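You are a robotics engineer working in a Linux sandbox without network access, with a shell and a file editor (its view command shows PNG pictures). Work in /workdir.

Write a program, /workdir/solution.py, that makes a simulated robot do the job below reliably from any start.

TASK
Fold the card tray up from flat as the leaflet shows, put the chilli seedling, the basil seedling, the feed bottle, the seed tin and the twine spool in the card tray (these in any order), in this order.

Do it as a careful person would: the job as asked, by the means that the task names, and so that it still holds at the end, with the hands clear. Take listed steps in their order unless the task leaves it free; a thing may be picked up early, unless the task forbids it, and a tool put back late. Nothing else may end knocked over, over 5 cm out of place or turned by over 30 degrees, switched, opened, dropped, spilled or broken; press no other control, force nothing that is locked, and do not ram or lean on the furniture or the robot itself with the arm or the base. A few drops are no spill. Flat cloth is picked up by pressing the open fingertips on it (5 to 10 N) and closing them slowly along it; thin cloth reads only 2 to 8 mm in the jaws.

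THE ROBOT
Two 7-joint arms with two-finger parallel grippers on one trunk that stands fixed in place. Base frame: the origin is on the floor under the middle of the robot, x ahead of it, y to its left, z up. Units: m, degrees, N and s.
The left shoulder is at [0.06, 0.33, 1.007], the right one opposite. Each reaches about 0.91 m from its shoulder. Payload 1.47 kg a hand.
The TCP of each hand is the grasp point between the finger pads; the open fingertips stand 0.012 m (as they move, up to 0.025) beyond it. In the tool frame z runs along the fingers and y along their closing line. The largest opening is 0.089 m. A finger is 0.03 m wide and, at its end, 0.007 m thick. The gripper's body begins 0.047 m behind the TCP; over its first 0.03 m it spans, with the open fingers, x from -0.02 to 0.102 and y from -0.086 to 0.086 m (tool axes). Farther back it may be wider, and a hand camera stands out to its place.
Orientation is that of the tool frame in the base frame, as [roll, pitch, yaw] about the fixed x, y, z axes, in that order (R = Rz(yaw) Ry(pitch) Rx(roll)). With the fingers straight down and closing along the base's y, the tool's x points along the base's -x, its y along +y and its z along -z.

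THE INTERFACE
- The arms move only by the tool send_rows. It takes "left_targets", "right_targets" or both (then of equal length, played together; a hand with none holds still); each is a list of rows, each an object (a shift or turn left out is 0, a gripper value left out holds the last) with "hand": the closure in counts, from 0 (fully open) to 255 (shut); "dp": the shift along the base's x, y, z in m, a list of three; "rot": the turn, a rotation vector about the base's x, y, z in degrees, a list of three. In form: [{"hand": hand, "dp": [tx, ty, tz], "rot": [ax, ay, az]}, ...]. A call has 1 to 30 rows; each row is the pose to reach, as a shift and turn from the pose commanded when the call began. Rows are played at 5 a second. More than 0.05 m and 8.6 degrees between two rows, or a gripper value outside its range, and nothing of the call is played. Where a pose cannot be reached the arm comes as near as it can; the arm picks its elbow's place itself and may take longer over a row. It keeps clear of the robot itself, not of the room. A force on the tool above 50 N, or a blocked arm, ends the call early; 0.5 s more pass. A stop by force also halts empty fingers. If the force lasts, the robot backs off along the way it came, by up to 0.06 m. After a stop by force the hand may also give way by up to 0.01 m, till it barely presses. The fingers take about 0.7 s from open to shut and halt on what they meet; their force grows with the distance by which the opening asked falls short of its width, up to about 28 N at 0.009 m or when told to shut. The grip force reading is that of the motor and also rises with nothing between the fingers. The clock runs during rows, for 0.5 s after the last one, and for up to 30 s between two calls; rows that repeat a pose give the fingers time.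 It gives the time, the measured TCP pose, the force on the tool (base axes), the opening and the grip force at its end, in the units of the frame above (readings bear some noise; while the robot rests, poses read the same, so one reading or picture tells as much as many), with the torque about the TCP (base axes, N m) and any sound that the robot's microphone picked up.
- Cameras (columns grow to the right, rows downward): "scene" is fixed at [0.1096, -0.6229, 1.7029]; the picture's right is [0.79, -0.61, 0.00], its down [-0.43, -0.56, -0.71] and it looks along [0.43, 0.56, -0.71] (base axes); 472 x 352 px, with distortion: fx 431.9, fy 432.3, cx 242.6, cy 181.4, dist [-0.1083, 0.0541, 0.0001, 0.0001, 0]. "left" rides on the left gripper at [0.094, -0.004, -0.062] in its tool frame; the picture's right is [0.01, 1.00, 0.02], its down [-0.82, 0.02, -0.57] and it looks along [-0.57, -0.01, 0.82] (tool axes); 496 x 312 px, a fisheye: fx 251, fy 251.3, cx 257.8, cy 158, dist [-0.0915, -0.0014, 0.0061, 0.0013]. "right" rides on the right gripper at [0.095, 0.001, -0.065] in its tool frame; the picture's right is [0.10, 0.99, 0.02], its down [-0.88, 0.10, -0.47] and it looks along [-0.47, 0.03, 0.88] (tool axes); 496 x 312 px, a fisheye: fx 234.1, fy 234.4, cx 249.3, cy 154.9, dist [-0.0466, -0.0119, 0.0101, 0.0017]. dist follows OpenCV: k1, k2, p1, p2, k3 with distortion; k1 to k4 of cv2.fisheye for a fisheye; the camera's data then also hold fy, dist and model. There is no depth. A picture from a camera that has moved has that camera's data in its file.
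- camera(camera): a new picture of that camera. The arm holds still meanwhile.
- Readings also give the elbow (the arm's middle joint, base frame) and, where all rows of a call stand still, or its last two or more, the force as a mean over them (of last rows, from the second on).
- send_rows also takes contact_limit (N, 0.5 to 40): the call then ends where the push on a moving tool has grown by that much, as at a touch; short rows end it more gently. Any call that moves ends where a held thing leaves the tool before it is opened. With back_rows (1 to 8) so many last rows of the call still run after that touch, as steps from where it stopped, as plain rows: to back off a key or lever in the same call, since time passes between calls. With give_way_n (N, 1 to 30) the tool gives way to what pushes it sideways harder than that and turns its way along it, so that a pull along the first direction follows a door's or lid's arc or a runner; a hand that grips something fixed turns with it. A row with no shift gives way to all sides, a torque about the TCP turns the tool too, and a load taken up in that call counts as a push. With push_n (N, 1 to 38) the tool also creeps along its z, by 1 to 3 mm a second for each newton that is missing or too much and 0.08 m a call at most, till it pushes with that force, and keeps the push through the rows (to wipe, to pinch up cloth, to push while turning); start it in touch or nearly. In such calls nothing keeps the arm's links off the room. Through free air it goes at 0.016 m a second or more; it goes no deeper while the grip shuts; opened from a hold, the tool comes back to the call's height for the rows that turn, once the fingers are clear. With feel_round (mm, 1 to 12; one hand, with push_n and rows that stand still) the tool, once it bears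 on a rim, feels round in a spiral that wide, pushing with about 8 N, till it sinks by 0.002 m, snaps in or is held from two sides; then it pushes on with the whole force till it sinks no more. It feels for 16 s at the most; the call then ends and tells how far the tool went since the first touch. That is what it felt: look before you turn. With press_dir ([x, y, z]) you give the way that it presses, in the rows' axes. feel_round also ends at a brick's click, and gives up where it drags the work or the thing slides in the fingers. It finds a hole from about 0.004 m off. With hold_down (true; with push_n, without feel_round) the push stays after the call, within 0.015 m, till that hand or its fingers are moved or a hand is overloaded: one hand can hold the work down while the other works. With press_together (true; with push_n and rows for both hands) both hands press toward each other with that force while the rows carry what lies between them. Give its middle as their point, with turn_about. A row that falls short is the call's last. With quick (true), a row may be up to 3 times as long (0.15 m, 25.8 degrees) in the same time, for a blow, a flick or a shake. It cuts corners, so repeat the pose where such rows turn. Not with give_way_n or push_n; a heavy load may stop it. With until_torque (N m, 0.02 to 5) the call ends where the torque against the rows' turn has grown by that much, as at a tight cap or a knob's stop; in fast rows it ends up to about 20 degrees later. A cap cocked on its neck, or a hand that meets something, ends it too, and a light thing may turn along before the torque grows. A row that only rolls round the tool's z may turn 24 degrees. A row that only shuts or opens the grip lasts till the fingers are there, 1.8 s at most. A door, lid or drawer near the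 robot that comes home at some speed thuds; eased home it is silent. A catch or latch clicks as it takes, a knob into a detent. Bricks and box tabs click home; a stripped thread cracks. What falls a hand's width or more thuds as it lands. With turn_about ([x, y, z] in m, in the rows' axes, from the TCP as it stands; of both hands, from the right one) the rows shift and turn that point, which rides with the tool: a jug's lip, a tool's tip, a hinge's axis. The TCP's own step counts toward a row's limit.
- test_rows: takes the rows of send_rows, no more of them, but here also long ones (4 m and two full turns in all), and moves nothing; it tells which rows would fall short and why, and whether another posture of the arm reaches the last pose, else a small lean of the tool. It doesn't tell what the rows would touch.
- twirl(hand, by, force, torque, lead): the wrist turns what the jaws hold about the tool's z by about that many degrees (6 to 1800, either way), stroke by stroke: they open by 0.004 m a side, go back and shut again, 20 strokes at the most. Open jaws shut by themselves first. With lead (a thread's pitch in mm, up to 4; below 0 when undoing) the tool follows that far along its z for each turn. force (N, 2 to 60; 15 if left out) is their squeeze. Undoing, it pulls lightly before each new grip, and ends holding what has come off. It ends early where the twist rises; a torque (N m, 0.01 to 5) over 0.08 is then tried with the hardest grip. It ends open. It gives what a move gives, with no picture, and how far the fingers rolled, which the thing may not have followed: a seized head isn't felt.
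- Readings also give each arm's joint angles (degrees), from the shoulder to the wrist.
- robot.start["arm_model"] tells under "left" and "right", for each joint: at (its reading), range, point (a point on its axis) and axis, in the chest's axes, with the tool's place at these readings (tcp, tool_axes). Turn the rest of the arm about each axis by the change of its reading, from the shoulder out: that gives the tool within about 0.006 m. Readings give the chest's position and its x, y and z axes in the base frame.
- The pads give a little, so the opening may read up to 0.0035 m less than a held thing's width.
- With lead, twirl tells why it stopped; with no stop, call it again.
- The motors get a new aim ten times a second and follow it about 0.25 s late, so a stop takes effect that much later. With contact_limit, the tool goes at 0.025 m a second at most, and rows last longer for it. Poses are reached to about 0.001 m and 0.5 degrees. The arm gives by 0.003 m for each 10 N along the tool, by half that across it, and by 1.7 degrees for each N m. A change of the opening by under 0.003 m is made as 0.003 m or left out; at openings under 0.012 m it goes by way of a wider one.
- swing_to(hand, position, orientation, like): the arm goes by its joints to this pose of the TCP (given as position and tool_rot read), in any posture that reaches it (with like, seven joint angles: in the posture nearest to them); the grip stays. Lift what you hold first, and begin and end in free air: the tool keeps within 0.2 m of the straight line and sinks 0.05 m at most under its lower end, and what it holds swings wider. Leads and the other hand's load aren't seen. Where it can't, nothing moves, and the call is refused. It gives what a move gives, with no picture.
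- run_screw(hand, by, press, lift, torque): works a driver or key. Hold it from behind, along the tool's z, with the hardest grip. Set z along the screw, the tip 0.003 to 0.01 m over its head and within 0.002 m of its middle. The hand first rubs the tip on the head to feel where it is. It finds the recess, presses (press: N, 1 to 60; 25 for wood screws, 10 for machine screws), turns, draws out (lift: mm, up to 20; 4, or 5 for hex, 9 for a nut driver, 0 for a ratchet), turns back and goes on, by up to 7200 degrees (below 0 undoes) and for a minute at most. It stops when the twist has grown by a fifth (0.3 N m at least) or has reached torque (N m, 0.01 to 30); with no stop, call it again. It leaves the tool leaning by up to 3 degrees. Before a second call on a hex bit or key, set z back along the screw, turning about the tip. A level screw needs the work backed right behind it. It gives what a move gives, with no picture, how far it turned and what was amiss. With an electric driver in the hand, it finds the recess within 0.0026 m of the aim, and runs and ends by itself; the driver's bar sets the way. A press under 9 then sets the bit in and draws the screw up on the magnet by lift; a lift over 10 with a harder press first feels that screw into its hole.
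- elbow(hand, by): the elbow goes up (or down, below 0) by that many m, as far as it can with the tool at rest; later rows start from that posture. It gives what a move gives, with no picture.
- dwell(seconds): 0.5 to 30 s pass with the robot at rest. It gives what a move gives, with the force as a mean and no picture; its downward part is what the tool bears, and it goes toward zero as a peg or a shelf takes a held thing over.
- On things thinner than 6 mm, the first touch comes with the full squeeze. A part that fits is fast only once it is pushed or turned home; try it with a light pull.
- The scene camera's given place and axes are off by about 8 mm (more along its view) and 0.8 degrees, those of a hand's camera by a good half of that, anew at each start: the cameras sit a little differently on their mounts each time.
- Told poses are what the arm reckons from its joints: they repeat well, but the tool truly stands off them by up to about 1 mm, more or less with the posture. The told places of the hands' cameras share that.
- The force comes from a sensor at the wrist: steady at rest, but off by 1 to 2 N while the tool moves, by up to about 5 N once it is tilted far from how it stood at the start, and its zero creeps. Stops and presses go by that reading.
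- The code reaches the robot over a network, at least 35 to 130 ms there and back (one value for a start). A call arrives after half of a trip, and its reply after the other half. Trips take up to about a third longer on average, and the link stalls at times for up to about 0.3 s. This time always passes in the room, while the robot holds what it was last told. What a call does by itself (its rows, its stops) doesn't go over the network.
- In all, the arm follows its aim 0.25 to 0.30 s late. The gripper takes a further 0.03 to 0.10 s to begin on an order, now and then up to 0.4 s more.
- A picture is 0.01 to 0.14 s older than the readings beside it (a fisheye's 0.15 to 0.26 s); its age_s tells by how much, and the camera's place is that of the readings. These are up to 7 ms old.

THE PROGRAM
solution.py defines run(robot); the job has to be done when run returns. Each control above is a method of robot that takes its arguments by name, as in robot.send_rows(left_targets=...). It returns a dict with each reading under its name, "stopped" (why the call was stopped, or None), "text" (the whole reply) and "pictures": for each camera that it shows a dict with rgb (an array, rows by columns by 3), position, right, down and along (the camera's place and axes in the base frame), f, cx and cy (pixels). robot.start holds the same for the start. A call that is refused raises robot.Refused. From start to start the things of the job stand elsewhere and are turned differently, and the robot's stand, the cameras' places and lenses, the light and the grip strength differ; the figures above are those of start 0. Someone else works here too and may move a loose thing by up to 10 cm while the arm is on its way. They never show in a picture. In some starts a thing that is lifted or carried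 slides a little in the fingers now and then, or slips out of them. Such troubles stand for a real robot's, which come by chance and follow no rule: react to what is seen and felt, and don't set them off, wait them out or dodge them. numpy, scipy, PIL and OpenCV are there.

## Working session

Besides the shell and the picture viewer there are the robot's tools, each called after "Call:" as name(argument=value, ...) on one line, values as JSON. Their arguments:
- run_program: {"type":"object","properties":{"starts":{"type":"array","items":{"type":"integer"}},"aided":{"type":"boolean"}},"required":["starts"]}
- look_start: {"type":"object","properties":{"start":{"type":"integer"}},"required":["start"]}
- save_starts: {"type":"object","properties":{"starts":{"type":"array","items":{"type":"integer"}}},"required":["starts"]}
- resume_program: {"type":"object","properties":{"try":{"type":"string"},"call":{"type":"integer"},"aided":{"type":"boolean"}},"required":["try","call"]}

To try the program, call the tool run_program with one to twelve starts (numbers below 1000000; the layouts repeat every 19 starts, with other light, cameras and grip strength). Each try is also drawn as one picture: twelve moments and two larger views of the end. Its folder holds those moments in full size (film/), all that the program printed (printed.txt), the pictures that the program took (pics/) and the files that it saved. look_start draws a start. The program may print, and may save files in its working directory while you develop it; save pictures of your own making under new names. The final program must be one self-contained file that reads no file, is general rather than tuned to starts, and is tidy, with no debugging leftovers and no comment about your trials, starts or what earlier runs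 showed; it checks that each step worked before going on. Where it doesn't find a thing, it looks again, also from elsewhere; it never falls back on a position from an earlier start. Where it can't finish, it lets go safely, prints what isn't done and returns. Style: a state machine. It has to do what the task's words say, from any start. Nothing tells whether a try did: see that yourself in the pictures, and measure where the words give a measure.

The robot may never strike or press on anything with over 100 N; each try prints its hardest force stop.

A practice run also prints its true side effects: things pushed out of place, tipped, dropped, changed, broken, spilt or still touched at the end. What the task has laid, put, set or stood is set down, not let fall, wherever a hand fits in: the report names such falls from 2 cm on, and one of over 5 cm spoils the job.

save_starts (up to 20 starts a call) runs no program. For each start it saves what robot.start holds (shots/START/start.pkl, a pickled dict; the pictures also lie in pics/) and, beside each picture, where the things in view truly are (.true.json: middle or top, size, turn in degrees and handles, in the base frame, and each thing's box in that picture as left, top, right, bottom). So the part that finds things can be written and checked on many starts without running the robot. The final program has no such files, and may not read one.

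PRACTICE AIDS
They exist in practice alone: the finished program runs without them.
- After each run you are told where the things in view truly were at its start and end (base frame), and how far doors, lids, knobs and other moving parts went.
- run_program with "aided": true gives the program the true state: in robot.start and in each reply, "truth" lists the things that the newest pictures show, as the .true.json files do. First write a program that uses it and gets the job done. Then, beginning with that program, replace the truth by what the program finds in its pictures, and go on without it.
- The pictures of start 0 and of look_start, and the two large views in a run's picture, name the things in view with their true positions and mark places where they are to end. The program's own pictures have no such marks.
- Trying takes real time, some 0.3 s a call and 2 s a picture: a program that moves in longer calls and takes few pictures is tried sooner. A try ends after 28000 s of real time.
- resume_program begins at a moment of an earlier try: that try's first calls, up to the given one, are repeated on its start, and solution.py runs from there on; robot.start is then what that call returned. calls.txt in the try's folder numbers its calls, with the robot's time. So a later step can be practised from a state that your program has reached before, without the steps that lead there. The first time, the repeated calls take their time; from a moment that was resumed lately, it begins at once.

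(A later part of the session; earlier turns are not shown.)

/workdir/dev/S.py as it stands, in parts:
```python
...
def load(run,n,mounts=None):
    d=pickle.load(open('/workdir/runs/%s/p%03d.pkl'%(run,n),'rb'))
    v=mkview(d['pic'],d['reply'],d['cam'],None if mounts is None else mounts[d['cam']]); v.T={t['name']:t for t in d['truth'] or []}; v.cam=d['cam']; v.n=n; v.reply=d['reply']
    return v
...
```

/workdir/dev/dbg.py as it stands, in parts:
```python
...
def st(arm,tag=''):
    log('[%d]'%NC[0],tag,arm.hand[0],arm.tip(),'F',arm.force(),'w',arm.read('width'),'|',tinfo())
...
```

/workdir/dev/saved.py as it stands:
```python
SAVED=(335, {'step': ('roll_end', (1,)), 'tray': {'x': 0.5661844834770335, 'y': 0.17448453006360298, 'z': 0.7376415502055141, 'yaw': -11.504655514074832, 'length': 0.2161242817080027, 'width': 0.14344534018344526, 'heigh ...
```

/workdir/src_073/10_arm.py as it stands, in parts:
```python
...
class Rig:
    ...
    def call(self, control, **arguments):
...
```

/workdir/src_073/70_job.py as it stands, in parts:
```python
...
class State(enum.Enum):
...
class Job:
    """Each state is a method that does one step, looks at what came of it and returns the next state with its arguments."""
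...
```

```bash
cd /workdir && dev/fl 074_start17101 336 348 's/q\[[^]]*\] //; s/rbe.*rwt=[0-9]*//'; dev/sv 073_start17101 431 && cat > dev/x7.py <<'E'
MOST_TRIES=4
def _stop(self): return (State.DONE,)
Job.next_move=_stop
E
dev/mk dev/saved.py dev/x7.py dev/j.py
```

```text
336 left t=702.3 p[0.6101 0.3886 0.7927] F[-0.1, -0.3, 0.0] w0.0 g19.6 | bw=88 fw=88 liw=4 lwt=20  [0.566, 0.174, 0.74] -102.0 t0 
337 left t=704.9 p[0.5934 0.305  0.8081] F[0.8, 1.3, -0.5] w0.0 g19.0 | bw=88 fw=88 lbe=94 liw=4 low=68 lwt=24  [0.566, 0.174, 0.74] -102.0 t0 
338 left t=709.9 p[0.5875 0.2692 0.7659] F[0.1, 0.6, 5.8] w0.0243 g1.8 | bw=88 fw=88 lbe=92 lfe=92 liw=48 low=90 lwt=99  [0.566, 0.174, 0.74] -102.0 t0 
339 right t=711.1 p[0.5565 0.1269 0.7441] F[0.2, 0.5, 4.5] w0.0 g21.6 | bw=88 fw=88 lbe=92 lfe=92 liw=48 low=90 lwt=99  [0.566, 0.174, 0.74] -102.0 t0 
340 left t=713.9 p[0.5849 0.263  0.784 ] F[1.3, 1.2, 1.2] w0.0421 g0.5 | bw=88 fw=88 lbe=90 lfe=90 liw=30 low=88 lwt=77  [0.566, 0.175, 0.74] -102.0 t0 
341 left t=716.3 p[0.5843 0.2626 0.7488] F[-0.3, -0.1, 1.1] w0.0424 g0.9 | bw=88 fw=88 lbe=90 lfe=90 liw=41 low=88 lwt=98  [0.566, 0.175, 0.74] -102.0 t0 
342 right t=717.1 p[0.5561 0.1265 0.7442] F[1.8, 0.8, 3.1] w0.0 g22.2 | bw=88 fw=88 lbe=90 lfe=90 liw=41 low=88 lwt=98  [0.566, 0.175, 0.74] -102.0 t0 
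343 left t=719.5 p[0.5874 0.2764 0.7536] F[-0.2, -1.6, -1.6] w0.0135 g10.9 | bw=88 fw=88 lbe=90 lfe=90 liw=105 low=90 lwt=70  [0.566, 0.176, 0.745] -102.0 t3 
344 left t=720.9 p[0.5878 0.2786 0.7517] F[0.5, -0.1, -4.8] w0.0097 g27.3 | bw=88 fw=88 lbe=90 lfe=90 liw=109 low=90 lwt=72  [0.566, 0.176, 0.744] -101.0 t2 
345 left t=723.1 p[0.5874 0.2776 0.7539] F[0.4, 0.1, -0.4] w0.0305 g0.1 | bw=88 fw=88 lbe=90 lfe=90 liw=101 low=90 lwt=78  [0.566, 0.176, 0.74] -102.0 t0 
346 left t=724.8 p[0.5873 0.2775 0.8199] F[0.1, 0.6, 0.3] w0.0305 g0.1 | bw=88 fw=88 lbe=90 lfe=90 liw=100 low=90 lwt=79  [0.566, 0.176, 0.74] -102.0 t0 
347 left t=726.1 p[0.6058 0.3092 0.9175] F[0.1, 0.0, 0.0] w0.0888 g0.2 | bw=88 fw=88 lbe=90 lfe=90 liw=100 low=90 lwt=79  [0.566, 0.176, 0.74] -102.0 t0 
348 dwell right t=727.2 p[0.5558 0.1258 0.7439] F[0.1, 0.0, 4.8] w0.0 g21.4 | bw=88 fw=88 lbe=90 lfe=90 liw=100 low=90 lwt=79  [0.566, 0.176, 0.74] -102.0 t0 
('roll_end', (1,))
```

Call:
resume_program(try="073_start17101", call=431, aided=true)

```text
start 17101: the program ran to its end; ended at 1126 s after 93 calls; force stops 2, the hardest at 50 N; side effects: none; picture: runs/075_start17101/film.png
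truly, at the start (base frame, m): card tray middle [0.554, 0.18, 0.74], turned -68.0 degrees; chilli seedling middle [0.469, -0.092, 0.785], turned 103.0 degrees; card tray inside top [0.558, 0.182, 0.741], turned -68.0 degrees; basil seedling middle [0.483, -0.175, 0.785], turned 5.0 degrees; feed bottle middle [0.627, -0.139, 0.787], turned -99.0 degrees; seed tin middle [0.551, -0.114, 0.767], turned 89.0 degrees; twine spool middle [0.555, -0.198, 0.772], turned -76.0 degrees; card tray left front ear middle [0.414, 0.272, 0.74], turned to 0.0 degrees (shut 90.0, open 0.0); card tray left outer wall middle [0.505, 0.305, 0.74], turned to 0.0 degrees (shut 90.0, open 0.0); card tray left wall top middle [0.494, 0.332, 0.74], turned to 0.0 degrees (shut 90.0, open 0.0); parts board middle [0.527, -0.145, 0.743], turned -106.0 degrees; card tray left inner wall middle [0.483, 0.359, 0.74], turned to 0.0 degrees (shut 90.0, open 0.0); card tray front wall middle [0.463, 0.144, 0.74], turned to 0.0 degrees (shut 90.0, open 0.0); card tray left back ear middle [0.593, 0.343, 0.74], turned to 0.0 degrees (shut 90.0, open 0.0); card tray back wall middle [0.645, 0.216, 0.74], turned to 0.0 degrees (shut 90.0, open 0.0); card tray right front ear middle [0.514, 0.018, 0.74], turned to 0.0 degrees (shut 90.0, open 0.0)
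truly, at the end (base frame, m): card tray middle [0.563, 0.165, 0.74], turned -100.0 degrees; chilli seedling middle [0.469, -0.092, 0.785], turned 103.0 degrees; card tray inside top [0.568, 0.164, 0.741], turned -100.0 degrees; basil seedling middle [0.483, -0.175, 0.785], turned 5.0 degrees; feed bottle middle [0.627, -0.139, 0.787], turned -99.0 degrees; seed tin middle [0.551, -0.114, 0.767], turned 89.0 degrees; twine spool middle [0.555, -0.198, 0.772], turned -76.0 degrees; parts board middle [0.527, -0.145, 0.743], turned -106.0 degrees; card tray left wall top middle [0.589, 0.306, 0.781], turned to 39.0 degrees (shut 90.0, open 0.0); card tray left front ear middle [0.542, 0.276, 0.765], turned to 89.2 degrees (shut 90.0, open 0.0); card tray left inner wall middle [0.585, 0.283, 0.792], turned to 76.6 degrees (shut 90.0, open 0.0); card tray left outer wall middle [0.586, 0.289, 0.759], turned to 46.8 degrees (shut 90.0, open 0.0); card tray right wall top middle [0.545, 0.061, 0.792], turned to 88.4 degrees (shut 90.0, open 0.0); card tray left back ear middle [0.622, 0.261, 0.766], turned to 89.0 degrees (shut 90.0, open 0.0); card tray right outer wall middle [0.544, 0.058, 0.766], turned to 89.4 degrees (shut 90.0, open 0.0); card tray front wall middle [0.492, 0.177, 0.766], turned to 88.2 degrees (shut 90.0, open 0.0)
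truly, parts that move: card tray left front ear turns from 90 (shut) to 0 (open) degrees: 0 at the start, 0 to 102.1 on the way, 89.2 at the end; card tray left outer wall turns from 90 (shut) to 0 (open) degrees: 0 at the start, 0 to 90.6 on the way, 46.8 at the end; card tray left wall top turns from 90 (shut) to 0 (open) degrees: 0 at the start, -1.4 to 98.8 on the way, 39 at the end; card tray left inner wall turns from 90 (shut) to 0 (open) degrees: 0 at the start, 0 to 132.2 on the way, 76.6 at the end; card tray front wall turns from 90 (shut) to 0 (open) degrees: 0 at the start, 0 to 88.5 on the way, 88.2 at the end; card tray left back ear turns from 90 (shut) to 0 (open) degrees: 0 at the start, 0 to 102.1 on the way, 89 at the end; card tray back wall turns from 90 (shut) to 0 (open) degrees: 0 at the start, 0 to 88.7 on the way, 88.1 at the end; card tray right front ear turns from 90 (shut) to 0 (open) degrees: 0 at the start, 0 to 0 on the way, 0 at the end
```

```bash
cd /workdir && dev/fl 075_start17101 431 456 's/q\[[^]]*\] //; s/rbe.*rwt=[0-9]*//'
```

```text
432 left t=909.7 p[0.5952 0.3265 0.7605] F[0.2, 0.1, -0.2] w0.0 g22.2 | bw=88 fw=88 lbe=89 lfe=89 liw=78 low=49 lwt=28  [0.564, 0.163, 0.74] -101.0 t0 
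433 left t=913.3 p[0.5849 0.2731 0.7961] F[0.0, 1.7, 0.0] w0.0 g21.6 | bw=88 fw=88 lbe=90 lfe=90 liw=78 low=90 lwt=28  [0.564, 0.163, 0.74] -101.0 t0 
434 left t=915.3 p[0.5846 0.2693 0.7925] F[-1.9, 5.5, 15.1] w0.0 g21.4 | bw=88 fw=88 lbe=91 lfe=91 liw=78 low=91 lwt=66  [0.564, 0.163, 0.74] -101.0 t0 
435 left t=916.5 p[0.5846 0.269  0.7921] F[-0.6, 5.3, 23.9] w0.0 g22.0 | bw=88 fw=88 lbe=92 lfe=92 liw=77 low=91 lwt=73  [0.564, 0.163, 0.74] -101.0 t0 
436 left t=917.7 p[0.5844 0.2686 0.7919] F[-1.5, 5.3, 32.9] w0.0 g21.6 | bw=88 fw=88 lbe=92 lfe=92 liw=77 low=91 lwt=81  [0.564, 0.163, 0.74] -101.0 t0 
437 dwell right t=924.2 p[0.5551 0.1175 0.7439] F[-0.2, -0.2, 27.2] w0.0 g22.2 | bw=88 fw=88 lbe=93 lfe=93 liw=77 low=91 lwt=85  [0.564, 0.163, 0.74] -101.0 t0 
438 left t=925.6 p[0.5846 0.2699 0.7939] F[-1.0, 2.6, 3.1] w0.0 g22.3 | bw=88 fw=88 lbe=93 lfe=93 liw=77 low=91 lwt=59  [0.564, 0.163, 0.74] -101.0 t0 
439 left t=929.2 p[0.5958 0.3291 0.762 ] F[0.1, 3.3, 3.2] w0.0 g21.7 | bw=88 fw=88 lbe=93 lfe=92 liw=75 low=28 lwt=45  [0.564, 0.163, 0.74] -101.0 t0 
440 left t=930.0 p[0.5955 0.3291 0.7622] F[0.6, 0.1, 0.5] w0.0 g21.7 | bw=88 fw=88 lbe=93 lfe=92 liw=75 low=28 lwt=44  [0.564, 0.163, 0.74] -101.0 t0 
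441 left t=932.4 p[0.5986 0.342  0.7519] F[0.5, 0.3, 0.4] w0.0 g22.3 | bw=88 fw=88 lbe=93 lfe=92 liw=75 low=41 lwt=42  [0.564, 0.163, 0.74] -101.0 t0 
442 left t=936.2 p[0.5795 0.2446 0.797 ] F[1.2, 2.0, -0.8] w0.0707 g1.0 | bw=88 fw=88 lbe=93 lfe=92 liw=75 low=87 lwt=43  [0.564, 0.163, 0.74] -101.0 t0 
443 left t=940.3 p[0.5833 0.2585 0.7634] F[0.8, 1.9, 2.5] w0.0243 g1.3 | bw=88 fw=88 lbe=93 lfe=92 liw=94 low=90 lwt=58  [0.564, 0.163, 0.74] -101.0 t0 
444 right t=941.5 p[0.5545 0.117  0.7442] F[1.0, -0.4, 3.9] w0.0 g21.7 | bw=88 fw=88 lbe=93 lfe=92 liw=96 low=89 lwt=58  [0.564, 0.163, 0.74] -101.0 t0 
445 left t=944.3 p[0.5812 0.2514 0.7834] F[0.6, 1.2, -0.3] w0.0424 g0.7 | bw=88 fw=88 lbe=91 lfe=91 liw=78 low=87 lwt=43  [0.563, 0.162, 0.74] -101.0 t0 
446 left t=946.8 p[0.5813 0.251  0.7487] F[0.2, 1.2, 0.8] w0.0424 g0.4 | bw=88 fw=88 lbe=91 lfe=91 liw=88 low=87 lwt=50  [0.563, 0.162, 0.74] -101.0 t0 
447 right t=947.5 p[0.5539 0.1165 0.7439] F[1.5, 0.0, 3.9] w0.0 g22.0 | bw=89 fw=88 lbe=91 lfe=91 liw=88 low=86 lwt=50  [0.563, 0.162, 0.74] -101.0 t0 
448 left t=949.9 p[0.584  0.2642 0.752 ] F[-0.7, -1.5, -2.6] w0.0097 g8.7 | bw=89 fw=88 lbe=90 lfe=90 liw=117 low=90 lwt=63  [0.563, 0.162, 0.742] -101.0 t1 
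449 left t=955.5 p[0.5838 0.2651 0.7524] F[-0.8, -2.2, -2.7] w0.0097 g9.0 | bw=89 fw=88 lbe=90 lfe=90 liw=117 low=90 lwt=63  [0.563, 0.162, 0.742] -101.0 t1 
450 left t=957.7 p[0.584  0.2657 0.7537] F[0.2, -0.9, 0.8] w0.0305 g0.5 | bw=89 fw=88 lbe=90 lfe=90 liw=103 low=89 lwt=61  [0.563, 0.163, 0.74] -101.0 t0 
451 left t=959.4 p[0.5833 0.2664 0.8195] F[0.2, 0.1, 0.1] w0.03 g0.1 | bw=89 fw=88 lbe=89 lfe=89 liw=78 low=52 lwt=43  [0.563, 0.163, 0.74] -101.0 t0 
452 left t=961.6 p[0.6015 0.2966 0.9174] F[0.2, 0.0, -0.3] w0.0888 g0.1 | bw=89 fw=88 lbe=89 lfe=89 liw=78 low=52 lwt=43  [0.563, 0.163, 0.74] -101.0 t0 
453 dwell right t=962.7 p[0.5528 0.1171 0.7441] F[0.3, 0.5, 4.6] w0.0 g21.8 | bw=89 fw=88 lbe=89 lfe=89 liw=78 low=52 lwt=43  [0.563, 0.163, 0.74] -101.0 t0 
455 right t=964.5 p[0.5525 0.1168 0.7443] F[1.6, 0.3, 3.9] w0.0 g22.0 | bw=89 fw=88 lbe=89 lfe=89 liw=78 low=52 lwt=43  [0.563, 0.163, 0.74] -101.0 t0 
456 right t=966.9 p[0.5518 0.1151 0.8043] F[0.2, 0.1, -0.1] w0.0 g23.6 | bw=89 fw=88 lbe=89 lfe=89 liw=78 low=52 lwt=43  [0.562, 0.163, 0.74] -101.0 t0 
```

```bash
cd /workdir && dev/sv 073_start17101 335 && sed -i 's/^SAVED=(335/SAVED=(341/' dev/saved.py && cat > dev/x8.py <<'E'
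def trial(j):
    j.rig.call('camera',camera='left'); j.rig.call('camera',camera='scene'); st(j.rig.left)
E
dev/mk dev/saved.py dev/x8.py dev/j.py
```

```text
('roll_end', (1,))
```

Call:
resume_program(try="073_start17101", call=341, aided=true)

```text
start 17101: the program ran to its end; ended at 719 s after 2 calls; force stops 0; side effects: order tray is still touched; order tray left side is still touched; order tray left inner is still touched; picture: runs/076_start17101/film.png
truly, at the start (base frame, m): card tray middle [0.554, 0.18, 0.74], turned -68.0 degrees; chilli seedling middle [0.469, -0.092, 0.785], turned 103.0 degrees; card tray inside top [0.558, 0.182, 0.741], turned -68.0 degrees; basil seedling middle [0.483, -0.175, 0.785], turned 5.0 degrees; feed bottle middle [0.627, -0.139, 0.787], turned -99.0 degrees; seed tin middle [0.551, -0.114, 0.767], turned 89.0 degrees; twine spool middle [0.555, -0.198, 0.772], turned -76.0 degrees; card tray left front ear middle [0.414, 0.272, 0.74], turned to 0.0 degrees (shut 90.0, open 0.0); card tray left outer wall middle [0.505, 0.305, 0.74], turned to 0.0 degrees (shut 90.0, open 0.0); card tray left wall top middle [0.494, 0.332, 0.74], turned to 0.0 degrees (shut 90.0, open 0.0); parts board middle [0.527, -0.145, 0.743], turned -106.0 degrees; card tray left inner wall middle [0.483, 0.359, 0.74], turned to 0.0 degrees (shut 90.0, open 0.0); card tray front wall middle [0.463, 0.144, 0.74], turned to 0.0 degrees (shut 90.0, open 0.0); card tray left back ear middle [0.593, 0.343, 0.74], turned to 0.0 degrees (shut 90.0, open 0.0); card tray back wall middle [0.645, 0.216, 0.74], turned to 0.0 degrees (shut 90.0, open 0.0); card tray right front ear middle [0.514, 0.018, 0.74], turned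 to 0.0 degrees (shut 90.0, open 0.0)
truly, at the end (base frame, m): card tray middle [0.566, 0.176, 0.74], turned -101.0 degrees; card tray inside top [0.571, 0.175, 0.742], turned -101.0 degrees; card tray left inner wall middle [0.584, 0.262, 0.783], turned to 67.4 degrees (shut 90.0, open 0.0); card tray left outer wall middle [0.588, 0.285, 0.767], turned to 82.1 degrees (shut 90.0, open 0.0); card tray left wall top middle [0.588, 0.286, 0.794], turned to 62.2 degrees (shut 90.0, open 0.0); card tray left back ear middle [0.627, 0.271, 0.767], turned to 88.9 degrees (shut 90.0, open 0.0); card tray left front ear middle [0.547, 0.287, 0.767], turned to 89.0 degrees (shut 90.0, open 0.0); card tray right inner wall middle [0.546, 0.076, 0.766], turned to 90.8 degrees (shut 90.0, open 0.0); card tray right outer wall middle [0.545, 0.069, 0.766], turned to 89.4 degrees (shut 90.0, open 0.0); card tray right wall top middle [0.546, 0.072, 0.792], turned to 88.4 degrees (shut 90.0, open 0.0); card tray right front ear middle [0.506, 0.08, 0.765], turned to 89.6 degrees (shut 90.0, open 0.0); card tray back wall middle [0.637, 0.161, 0.766], turned to 88.2 degrees (shut 90.0, open 0.0); card tray front wall middle [0.495, 0.19, 0.766], turned to 88.2 degrees (shut 90.0, open 0.0); leaflet middle [0.903, 0.035, 0.871], turned -99.0 degrees
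truly, parts that move: card tray left front ear turns from 90 (shut) to 0 (open) degrees: 0 at the start, 0 to 94.4 on the way, 89 at the end; card tray left outer wall turns from 90 (shut) to 0 (open) degrees: 0 at the start, 0 to 90.5 on the way, 82.1 at the end; card tray left wall top turns from 90 (shut) to 0 (open) degrees: 0 at the start, 0 to 98.8 on the way, 62.2 at the end; card tray left inner wall turns from 90 (shut) to 0 (open) degrees: 0 at the start, 0 to 67.4 on the way, 67.4 at the end; card tray front wall turns from 90 (shut) to 0 (open) degrees: 0 at the start, 0 to 88.2 on the way, 88.2 at the end; card tray left back ear turns from 90 (shut) to 0 (open) degrees: 0 at the start, 0 to 93.9 on the way, 88.9 at the end; card tray back wall turns from 90 (shut) to 0 (open) degrees: 0 at the start, 0 to 88.2 on the way, 88.2 at the end; card tray right front ear turns from 90 (shut) to 0 (open) degrees: 0 at the start, 0 to 89.6 on the way, 89.6 at the end
```

```bash
cd /workdir && cat runs/076_start17101/log.txt | cut -c1-250; python3 - <<'E'
import pickle,cv2,numpy as np
a=pickle.load(open('/workdir/runs/076_start17101/p342.pkl','rb'))['pic']['rgb']
cv2.imwrite('/workdir/v/o.png',cv2.resize(np.array(a,dtype='u1')[...,::-1],None,fx=2.5,fy=2.5,interpolation=cv2.INTER_CUBIC))
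E
```

```text
[343]  l [0.584  0.2644 0.7485] F [0.2 3.  0.1] w 0.05 | bw=88 fw=88 lbe=89 lfe=89 liw=67 low=82 lwt=63 rbe=90 rfe=90 riw=91 row=89 rwt=88 [0.566, 0.176, 0.74] -101.0 t0
```

View /workdir/v/o.png

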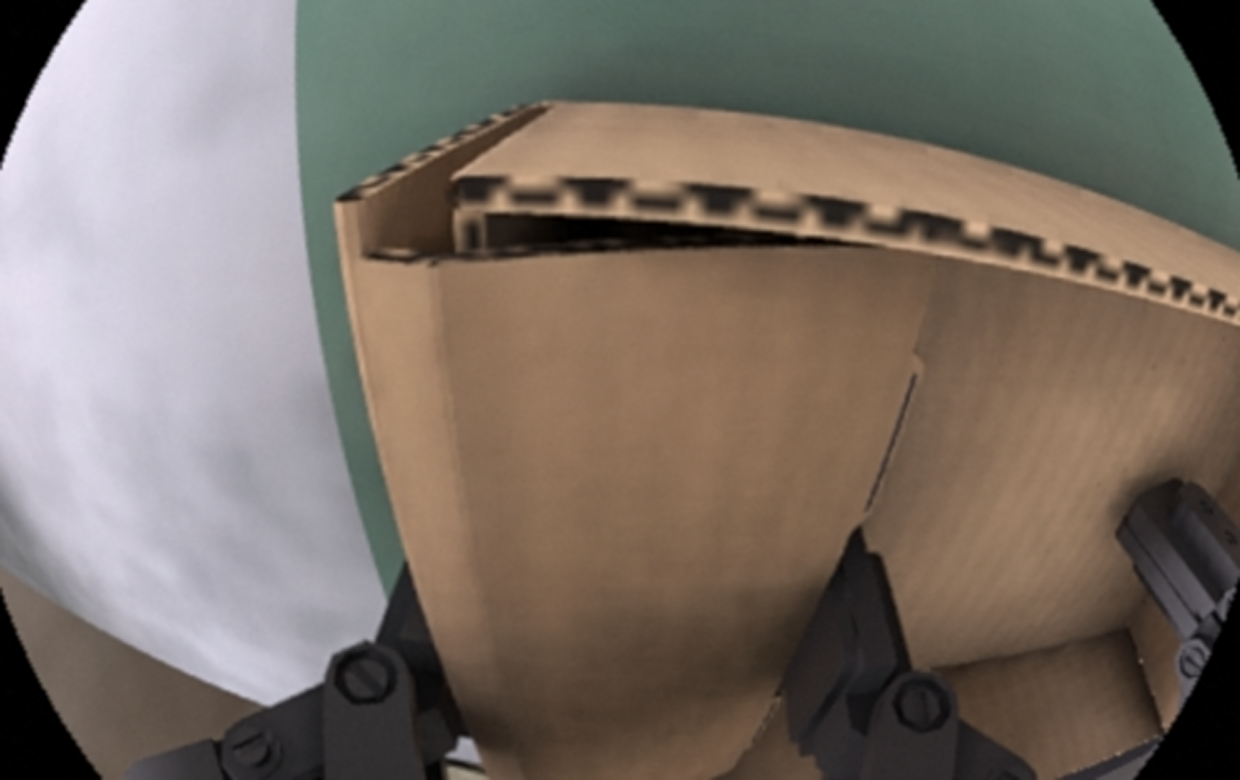

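```bash
cd /workdir && wc -l src/*.py && cat src/00_head.py src/10_arm.py src/20_tray.py
```

```text
   64 src/00_head.py
  243 src/10_arm.py
   74 src/20_tray.py
  242 src/30_view.py
  164 src/35_things.py
   33 src/40_eyes.py
  272 src/50_fold.py
  184 src/60_pack.py
  437 src/70_job.py
 1713 total
"""Fold a roll-end card tray from its flat blank and pack five small things into it."""
import collections
import contextlib
import copy
import enum
import itertools
import math
import re

import cv2
import numpy as np
from scipy import ndimage, optimize
from scipy.spatial.transform import Rotation

X, Y, Z = np.eye(3)
HANDS = ("left", "right")


class Trouble(Exception):
    """A step did not come out as it should."""


def sind(a):
    return np.sin(np.radians(a))


def cosd(a):
    return np.cos(np.radians(a))


def unit(v):
    v = np.asarray(v, float)
    return v / np.linalg.norm(v)


def apart(a, b):
    """The level distance between two places."""
    return math.hypot(a[0] - b[0], a[1] - b[1])


def turn(axis, degrees):
    return Rotation.from_rotvec(unit(axis) * math.radians(degrees)).as_matrix()


def turn_between(a, b):
    """The rotation vector, in degrees, that takes orientation a to b."""
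    return np.degrees(Rotation.from_matrix(b @ a.T).as_rotvec())


def upright(azimuth):
    """Fingers straight down, the hand's camera toward this compass angle."""
    x = np.array([cosd(azimuth), sind(azimuth), 0.0])
    return np.column_stack([x, np.cross(-Z, x), -Z])


def compass(direction):
    return math.degrees(math.atan2(direction[1], direction[0]))


def leaning(rot, toward, degrees):
    """The orientation with the wrist tipped toward a level direction."""
    return turn(np.cross(Z, toward), degrees) @ rot


# ---------------------------------------------------------------- arms

OPEN = 0.089
FINGER_HALF_WIDTH = 0.015
FINGER_END = 0.006
JOINT_STIFFNESS = np.array([1500, 1500, 1000, 1000, 1000, 800, 800])  # N m per radian


def tip_length(width):
    """How far the fingertips stand beyond the TCP: they swing on 55 mm links."""
    return math.sqrt(0.055 ** 2 - (width / 2 - 0.009) ** 2) - 0.0293


class Kinematics:
    """One arm's joint model, to judge reach and to pick elbow-up postures."""

    def __init__(self, start, hand):
        model, chest = start["arm_model"][hand], np.array(start["chest position"])
        self.at, self.range = np.radians(model["at"]), np.radians(model["range"])
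        self.points = np.array(model["point"]) + chest
        self.axes = np.array([unit(a) for a in model["axis"]])
        self.cross = [np.cross(np.eye(3), a) for a in self.axes]
        self.tcp, self.rot = np.array(model["tcp"]) + chest, np.array(model["tool_axes"]).T
        self.shoulder = self.points[0]

    def forward(self, q):
        rot, shift, points, axes = np.eye(3), np.zeros(3), [], []
        for point, axis, k, d in zip(self.points, self.axes, self.cross, q - self.at):
            points.append(rot @ point + shift)
            axes.append(rot @ axis)
            step = np.eye(3) + math.sin(d) * k + (1 - math.cos(d)) * k @ k
            shift, rot = shift + rot @ (point - step @ point), rot @ step
        return rot @ self.tcp + shift, rot @ self.rot, np.array(points), np.array(axes)

    def posture(self, pos, rot):
        """Joint angles in degrees for this pose, or None where it is out of reach."""
        wrist = pos - 0.25 * rot[:, 2] - self.shoulder
        q = np.array([self.axes[0, 2] * math.atan2(wrist[1], wrist[0]), 0.3, 0, 1.5, 0, 1.2, 0])
        centring = np.array([0, 0, 0.3, 0, 0.1, 0, 0])
        for i in range(45):
            at, at_rot, points, axes = self.forward(q)
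            error = np.r_[pos - at, 0.3 * np.radians(turn_between(at_rot, rot))]
            jac = np.vstack([np.cross(axes, at - points).T, 0.3 * axes.T])
            inverse = jac.T @ np.linalg.inv(jac @ jac.T + 4e-4 * np.eye(6))
            dq = inverse @ error
            if i < 32:
                dq -= (np.eye(7) - inverse @ jac) @ (centring * q)
            q = q + dq / max(1, np.abs(dq).max() / 0.4)
            q[6] = (q[6] + math.pi) % (2 * math.pi) - math.pi
            q[:6] = np.clip(q[:6], self.range[:6, 0] + 0.03, self.range[:6, 1] - 0.03)
        return np.degrees(q) if np.linalg.norm(error) < 5e-4 and abs(q[6]) < self.range[6, 1] else None

    def azimuth(self, pos, rot, most=180):
        """The compass angle of the hand's camera, counted from the way the arm reaches out: the wrist's stop lies opposite."""
        out = compass(pos - self.shoulder)
        return out + np.clip((compass(rot[:, 0]) - out + 180) % 360 - 180, -most, most)

    def reaches(self, pos, rot, spare=0.02):
        return self.posture(pos + spare * unit((pos - self.shoulder) * [1, 1, 0]), rot) is not None


class Arm:
    """One arm. Its places are those of the point midway between the fingertips' ends."""

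    def __init__(self, rig, hand):
        self.rig, self.hand = rig, hand
        self.end = 1 if hand == "left" else -1
        self.model = Kinematics(rig.robot.start, hand)
        self.opening = self.read("width")
        self.aim = self.tcp()
        self.crept = self.carrying = False
        self.most_give = 0.029  # an arm that lags much farther behind its aim counts as blocked

    def read(self, name):
        return self.rig.reply[f"{self.hand}_{name}"]

    def tcp(self):
        rot = Rotation.from_euler("xyz", self.read("tool_rot"), degrees=True).as_matrix()
        return np.array(self.read("position")), rot

    def force(self):
        return np.array(self.read("ft_force"))

    def tip(self):
        pos, rot = self.tcp()
        return pos + rot[:, 2] * tip_length(self.read("width"))

    def aimed_tip(self):
        return self.aim[0] + self.aim[1][:, 2] * tip_length(self.opening)

    def give(self, force):
        """How far the fingertips yield to a force: aiming that far beyond a contact exerts it."""
        _, _, points, axes = self.model.forward(np.radians(self.read("joint angles")))
        levers = np.cross(axes, self.tip() - points)
        along = self.tcp()[1][:, 2]
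        return levers.T @ (levers @ force / JOINT_STIFFNESS) + 0.00015 * (force + along * (along @ force))

    def _rows(self, way, step):
        tip, rot, width = self.aimed_tip(), self.aim[1], self.opening
        for to_tip, to_rot, to_width in way:
            to_tip = tip if to_tip is None else np.asarray(to_tip, float)
            to_rot = rot if to_rot is None else to_rot
            to_width = width if to_width is None else float(np.clip(to_width, 0, OPEN))
            spin = self.model.azimuth(to_tip, to_rot) - self.model.azimuth(tip, rot)
            tilt = turn_between(rot, turn(Z, -spin) @ to_rot)
            count = max(1, math.ceil(np.linalg.norm(to_tip - tip) / step),
                        math.ceil(np.linalg.norm(tilt + spin * Z) / 8), math.ceil(abs(to_width - width) / step))
            for part in np.arange(1, count + 1) / count:
                r = turn(Z, spin * part) @ Rotation.from_rotvec(np.radians(tilt) * part).as_matrix() @ rot
                w = width + (to_width - width) * part
                yield tip + (to_tip - tip) * part - r[:, 2] * tip_length(w), r, w
            tip, rot, width = to_tip, to_rot, to_width

    def follow(self, way, step=0.035, **options):
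        """Go through (place, orientation, opening) points; None keeps the last. Tells why it stopped."""
        rows = list(self._rows(way, step))
        while rows:
            played, targets = min(len(rows), 30), []
            for pos, rot, width in rows[:played]:
                row = {"dp": (pos - self.aim[0]).tolist(), "rot": turn_between(self.aim[1], rot).tolist()}
                if width != self.opening:
                    row["hand"], self.opening = round(255 * (1 - width / OPEN)), width
                targets.append(row)
            reply = self.rig.call("send_rows", **{self.hand + "_targets": targets}, **options)
            self.aim = rows[played - 1][:2]
            if re.search("passed its limit|was blocked", reply["text"]):
                self.rig.overloaded()
                raise Trouble(f"the {self.hand} arm's move was stopped by a hard push")
            if "out of reach" in reply["text"]:
                self.aim = self.tcp()
                raise Trouble(f"the {self.hand} arm does not reach far enough")
            if reply["stopped"]:
                slipped = re.search(r"in row (\d+).*left the tool", reply["text"])
                self.aim = self.tcp()
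                if self.carrying or not slipped:
                    return reply["stopped"]
                played, self.opening = max(1, int(slipped[1]) - 1), self.read("width")
            else:
                self._reckon(options.get("press_dir"))
            del rows[:played]
        return None

    def _reckon(self, pressed):
        """Keep track of the aim, which the robot moves by itself while it presses."""
        if pressed:
            creep = (self.tip() - self.give(self.force()) - self.aimed_tip()) @ pressed
            self.aim, self.crept = (self.aim[0] + creep * np.array(pressed), self.aim[1]), True
        elif np.linalg.norm(self.force()) < 1.0 and (self.crept or np.linalg.norm(self.tcp()[0] - self.aim[0]) > 0.002):
            self.aim, self.crept = self.tcp(), False

    def go(self, tip=None, rot=None, width=None, **options):
        return self.follow([(tip, rot, width)], **options)

    def shift(self, by, **options):
        return self.go(self.aimed_tip() + by, **options)

    def travel(self, tip, rot, width, over):
        """Go straight up to at least some height, across, and down to a pose."""
        self.relax()
        here = self.aimed_tip()
        way = [(np.r_[here[:2], max(here[2], over)], None, None), (np.r_[tip[:2], max(tip[2], over)], rot, width)]
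        self.follow(way + [(tip, None, None)] * int(tip[2] < over))

    def swing(self, tip, rot):
        """Go by the joints, through free air, into the elbow-up posture for a pose."""
        pos = tip - rot[:, 2] * tip_length(self.opening)
        like = self.model.posture(pos, rot)
        if like is None:
            raise Trouble(f"the {self.hand} arm cannot reach {np.round(tip, 2)}")
        self.rig.call("swing_to", hand=self.hand, position=pos.tolist(), like=like.tolist(),
                      orientation=Rotation.from_matrix(rot).as_euler("xyz", degrees=True).tolist())
        self.aim = self.tcp()

    def unwind(self):
        """Going round and round lets the elbow wander, which costs accuracy and reach. This brings it back."""
        if abs(self.read("joint angles")[2]) > 25:
            with contextlib.suppress(Trouble, self.rig.robot.Refused):
                self.swing(self.aimed_tip(), self.aim[1])

    def touch_down(self, depth, force=2.0):
        """Go down gently until the fingers bear on something; gives their height there."""
        if not self.shift(-depth * Z, step=0.002, contact_limit=force):
            raise Trouble(f"the {self.hand} hand felt nothing under it")
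        return self.tip()[2]

    def press(self, toward, force, way=(), rest=0, **options):
        """Keep up a push in one direction while following a way and for some rows after it."""
        return self.follow([*way] + [(None, None, None)] * rest, push_n=force, press_dir=toward.tolist(), **options)

    def hold_down(self, force, brace=np.zeros(3)):
        """Press on what lies under the fingers until moved again, and sideways with the brace's share of that force."""
        force = min(force, self.most_give / np.linalg.norm(self.give(brace - Z)))
        for share in (0.8, 1, 1, 1):
            lead = self.give(share * force * (brace - Z) + self.force())
            try:
                self.press(-Z, share * force, [(self.aimed_tip() + lead * [1, 1, 0.6], None, None)],
                           rest=3, step=0.004, hold_down=True)
            except Trouble:
                self.most_give *= 0.9
                raise
            if np.linalg.norm(force * (brace - Z) + self.force()) < (1.0 if brace.any() else 2.0):
                break

    def drag(self, shifts, force):
        """Press on the card under the fingers and slide it over the table, too slowly for the arm to chatter."""
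        start = self.tip() + self.give(-force * Z)
        lead = self.give(0.38 * force * unit(shifts[-1]))
        self.go(start, step=0.004)
        self.press(-Z, force, [(start + lead + by, None, None) for by in shifts], rest=2, step=0.004)
        self.relax()

    def relax(self):
        """Take the load off the fingers without dragging what they bear on."""
        if np.linalg.norm(self.force()) > 2.5:
            self.go(self.tip(), step=0.008)


class Rig:
    """The robot and its newest readings."""

    def __init__(self, robot):
        self.robot, self.reply = robot, robot.start
        self.clicks = 0
        self.left, self.right = (Arm(self, hand) for hand in HANDS)

    def arm(self, end):
        """The arm on the side of the tray's left (1) or right (-1) end."""
        return self.left if end > 0 else self.right

    def overloaded(self):
        """After a stop by force the robot has moved both arms' aims."""
        for arm in (self.left, self.right):
            pos, rot = arm.tcp()
            arm.aim, arm.crept = (pos - arm.give(arm.force()), rot), True

    def call(self, control, **arguments):
        reply = getattr(self.robot, control)(**arguments)
        if "left_position" in reply:
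            self.reply = reply
        self.clicks += sum(line.count("click") for line in reply["text"].splitlines() if line.startswith("heard"))
        return reply


# ---------------------------------------------------------------- the tray

BOTH = (-1, 1)
CARD = 0.003
TOP_STRIP = 0.007
PLACE = ("x", "y", "yaw")
SIZE = ("length", "width", "height")


class Tray:
    """The tray's place, size and crease angles.

    Its x runs from the front wall (side -1) to the back wall (side 1), its y from the right end (-1)
    to the left end (1), its z up from the table.
    """

    def __init__(self, table):
        self.values = dict(x=0.5, y=0.2, z=table, yaw=0.0, length=0.22, width=0.135, height=0.055)
        self.values.update({(crease, i): 0.0 for crease in ("wall", "outer", "top", "inner") for i in BOTH})
        self.values.update({("ear", side, end): 0.0 for side in BOTH for end in BOTH})

    def __getitem__(self, key):
        return self.values[key]

    def __setitem__(self, key, value):
        self.values[key] = value

    def axes(self):
        c, s = cosd(self["yaw"]), sind(self["yaw"])
        return np.array([[c, s, 0], [-s, c, 0], [0, 0, 1]])

    def at(self, x=0.0, y=0.0, z=0.0):
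        return np.array([self["x"], self["y"], self["z"]]) + np.array([x, y, z]) @ self.axes()

    def local(self, point):
        return self.axes() @ (point - self.at())

    def measures(self):
        """Half the floor's width, half its length, and the walls' height."""
        return self["width"] / 2, self["length"] / 2, self["height"]

    def panels(self):
        """Each panel's outline halfway through the card, and its normal."""
        w, l, h = self.measures()
        plain = [(np.zeros(3), X, Y, [(-w, -l), (w, -l), (w, l), (-w, l)])]
        for side in BOTH:
            root, up = side * w * X, side * cosd(self["wall", side]) * X + sind(self["wall", side]) * Z
            inward, hinge, ear = np.cross(up, side * Y), l - CARD, 0.935 * w
            plain.append((root, Y, up, [(-hinge, 0), (hinge, 0), (hinge, h), (-hinge, h)]))
            for end in BOTH:
                along = end * cosd(self["ear", side, end]) * Y + sind(self["ear", side, end]) * inward
                outline = [(0, 0.003), (ear, 0.003), (ear, 0.64 * h), (0.62 * ear, h - 0.0047), (0, h - 0.0018)]
                plain.append((root + end * hinge * Y, along, up, outline))
        for end in BOTH:
            root, angle = end * l * Y, 0
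            for crease, run, near, far in (("outer", h, w + 0.001, w + 0.001), ("top", TOP_STRIP, w - 0.0026, w - 0.0026),
                                           ("inner", h - 0.0015, w - 0.0026, w - 0.0056)):
                angle += self[crease, end]
                along = end * cosd(angle) * Y + sind(angle) * Z
                plain.append((root, X, along, [(-near, 0), (near, 0), (far, run), (-far, run)]))
                root = root + run * along
        axes, origin = self.axes(), self.at(z=CARD / 2)
        return [(origin + (root + np.array(outline) @ [a, b]) @ axes, np.cross(a, b) @ axes)
                for root, a, b, outline in plain]

    def faces(self, eye):
        """The panels' outlines as an eye sees them: the near face, with the cut edge on top of a raised panel."""
        faces = []
        for outline, normal in self.panels():
            raised = np.minimum((outline[:, 2:] - outline[:, 2].min()) / 0.05, 1)
            faces.append(outline + normal * math.copysign(CARD / 2, normal @ (eye - outline[0])) * (1 - 1.7 * raised ** 2))
        return faces
```

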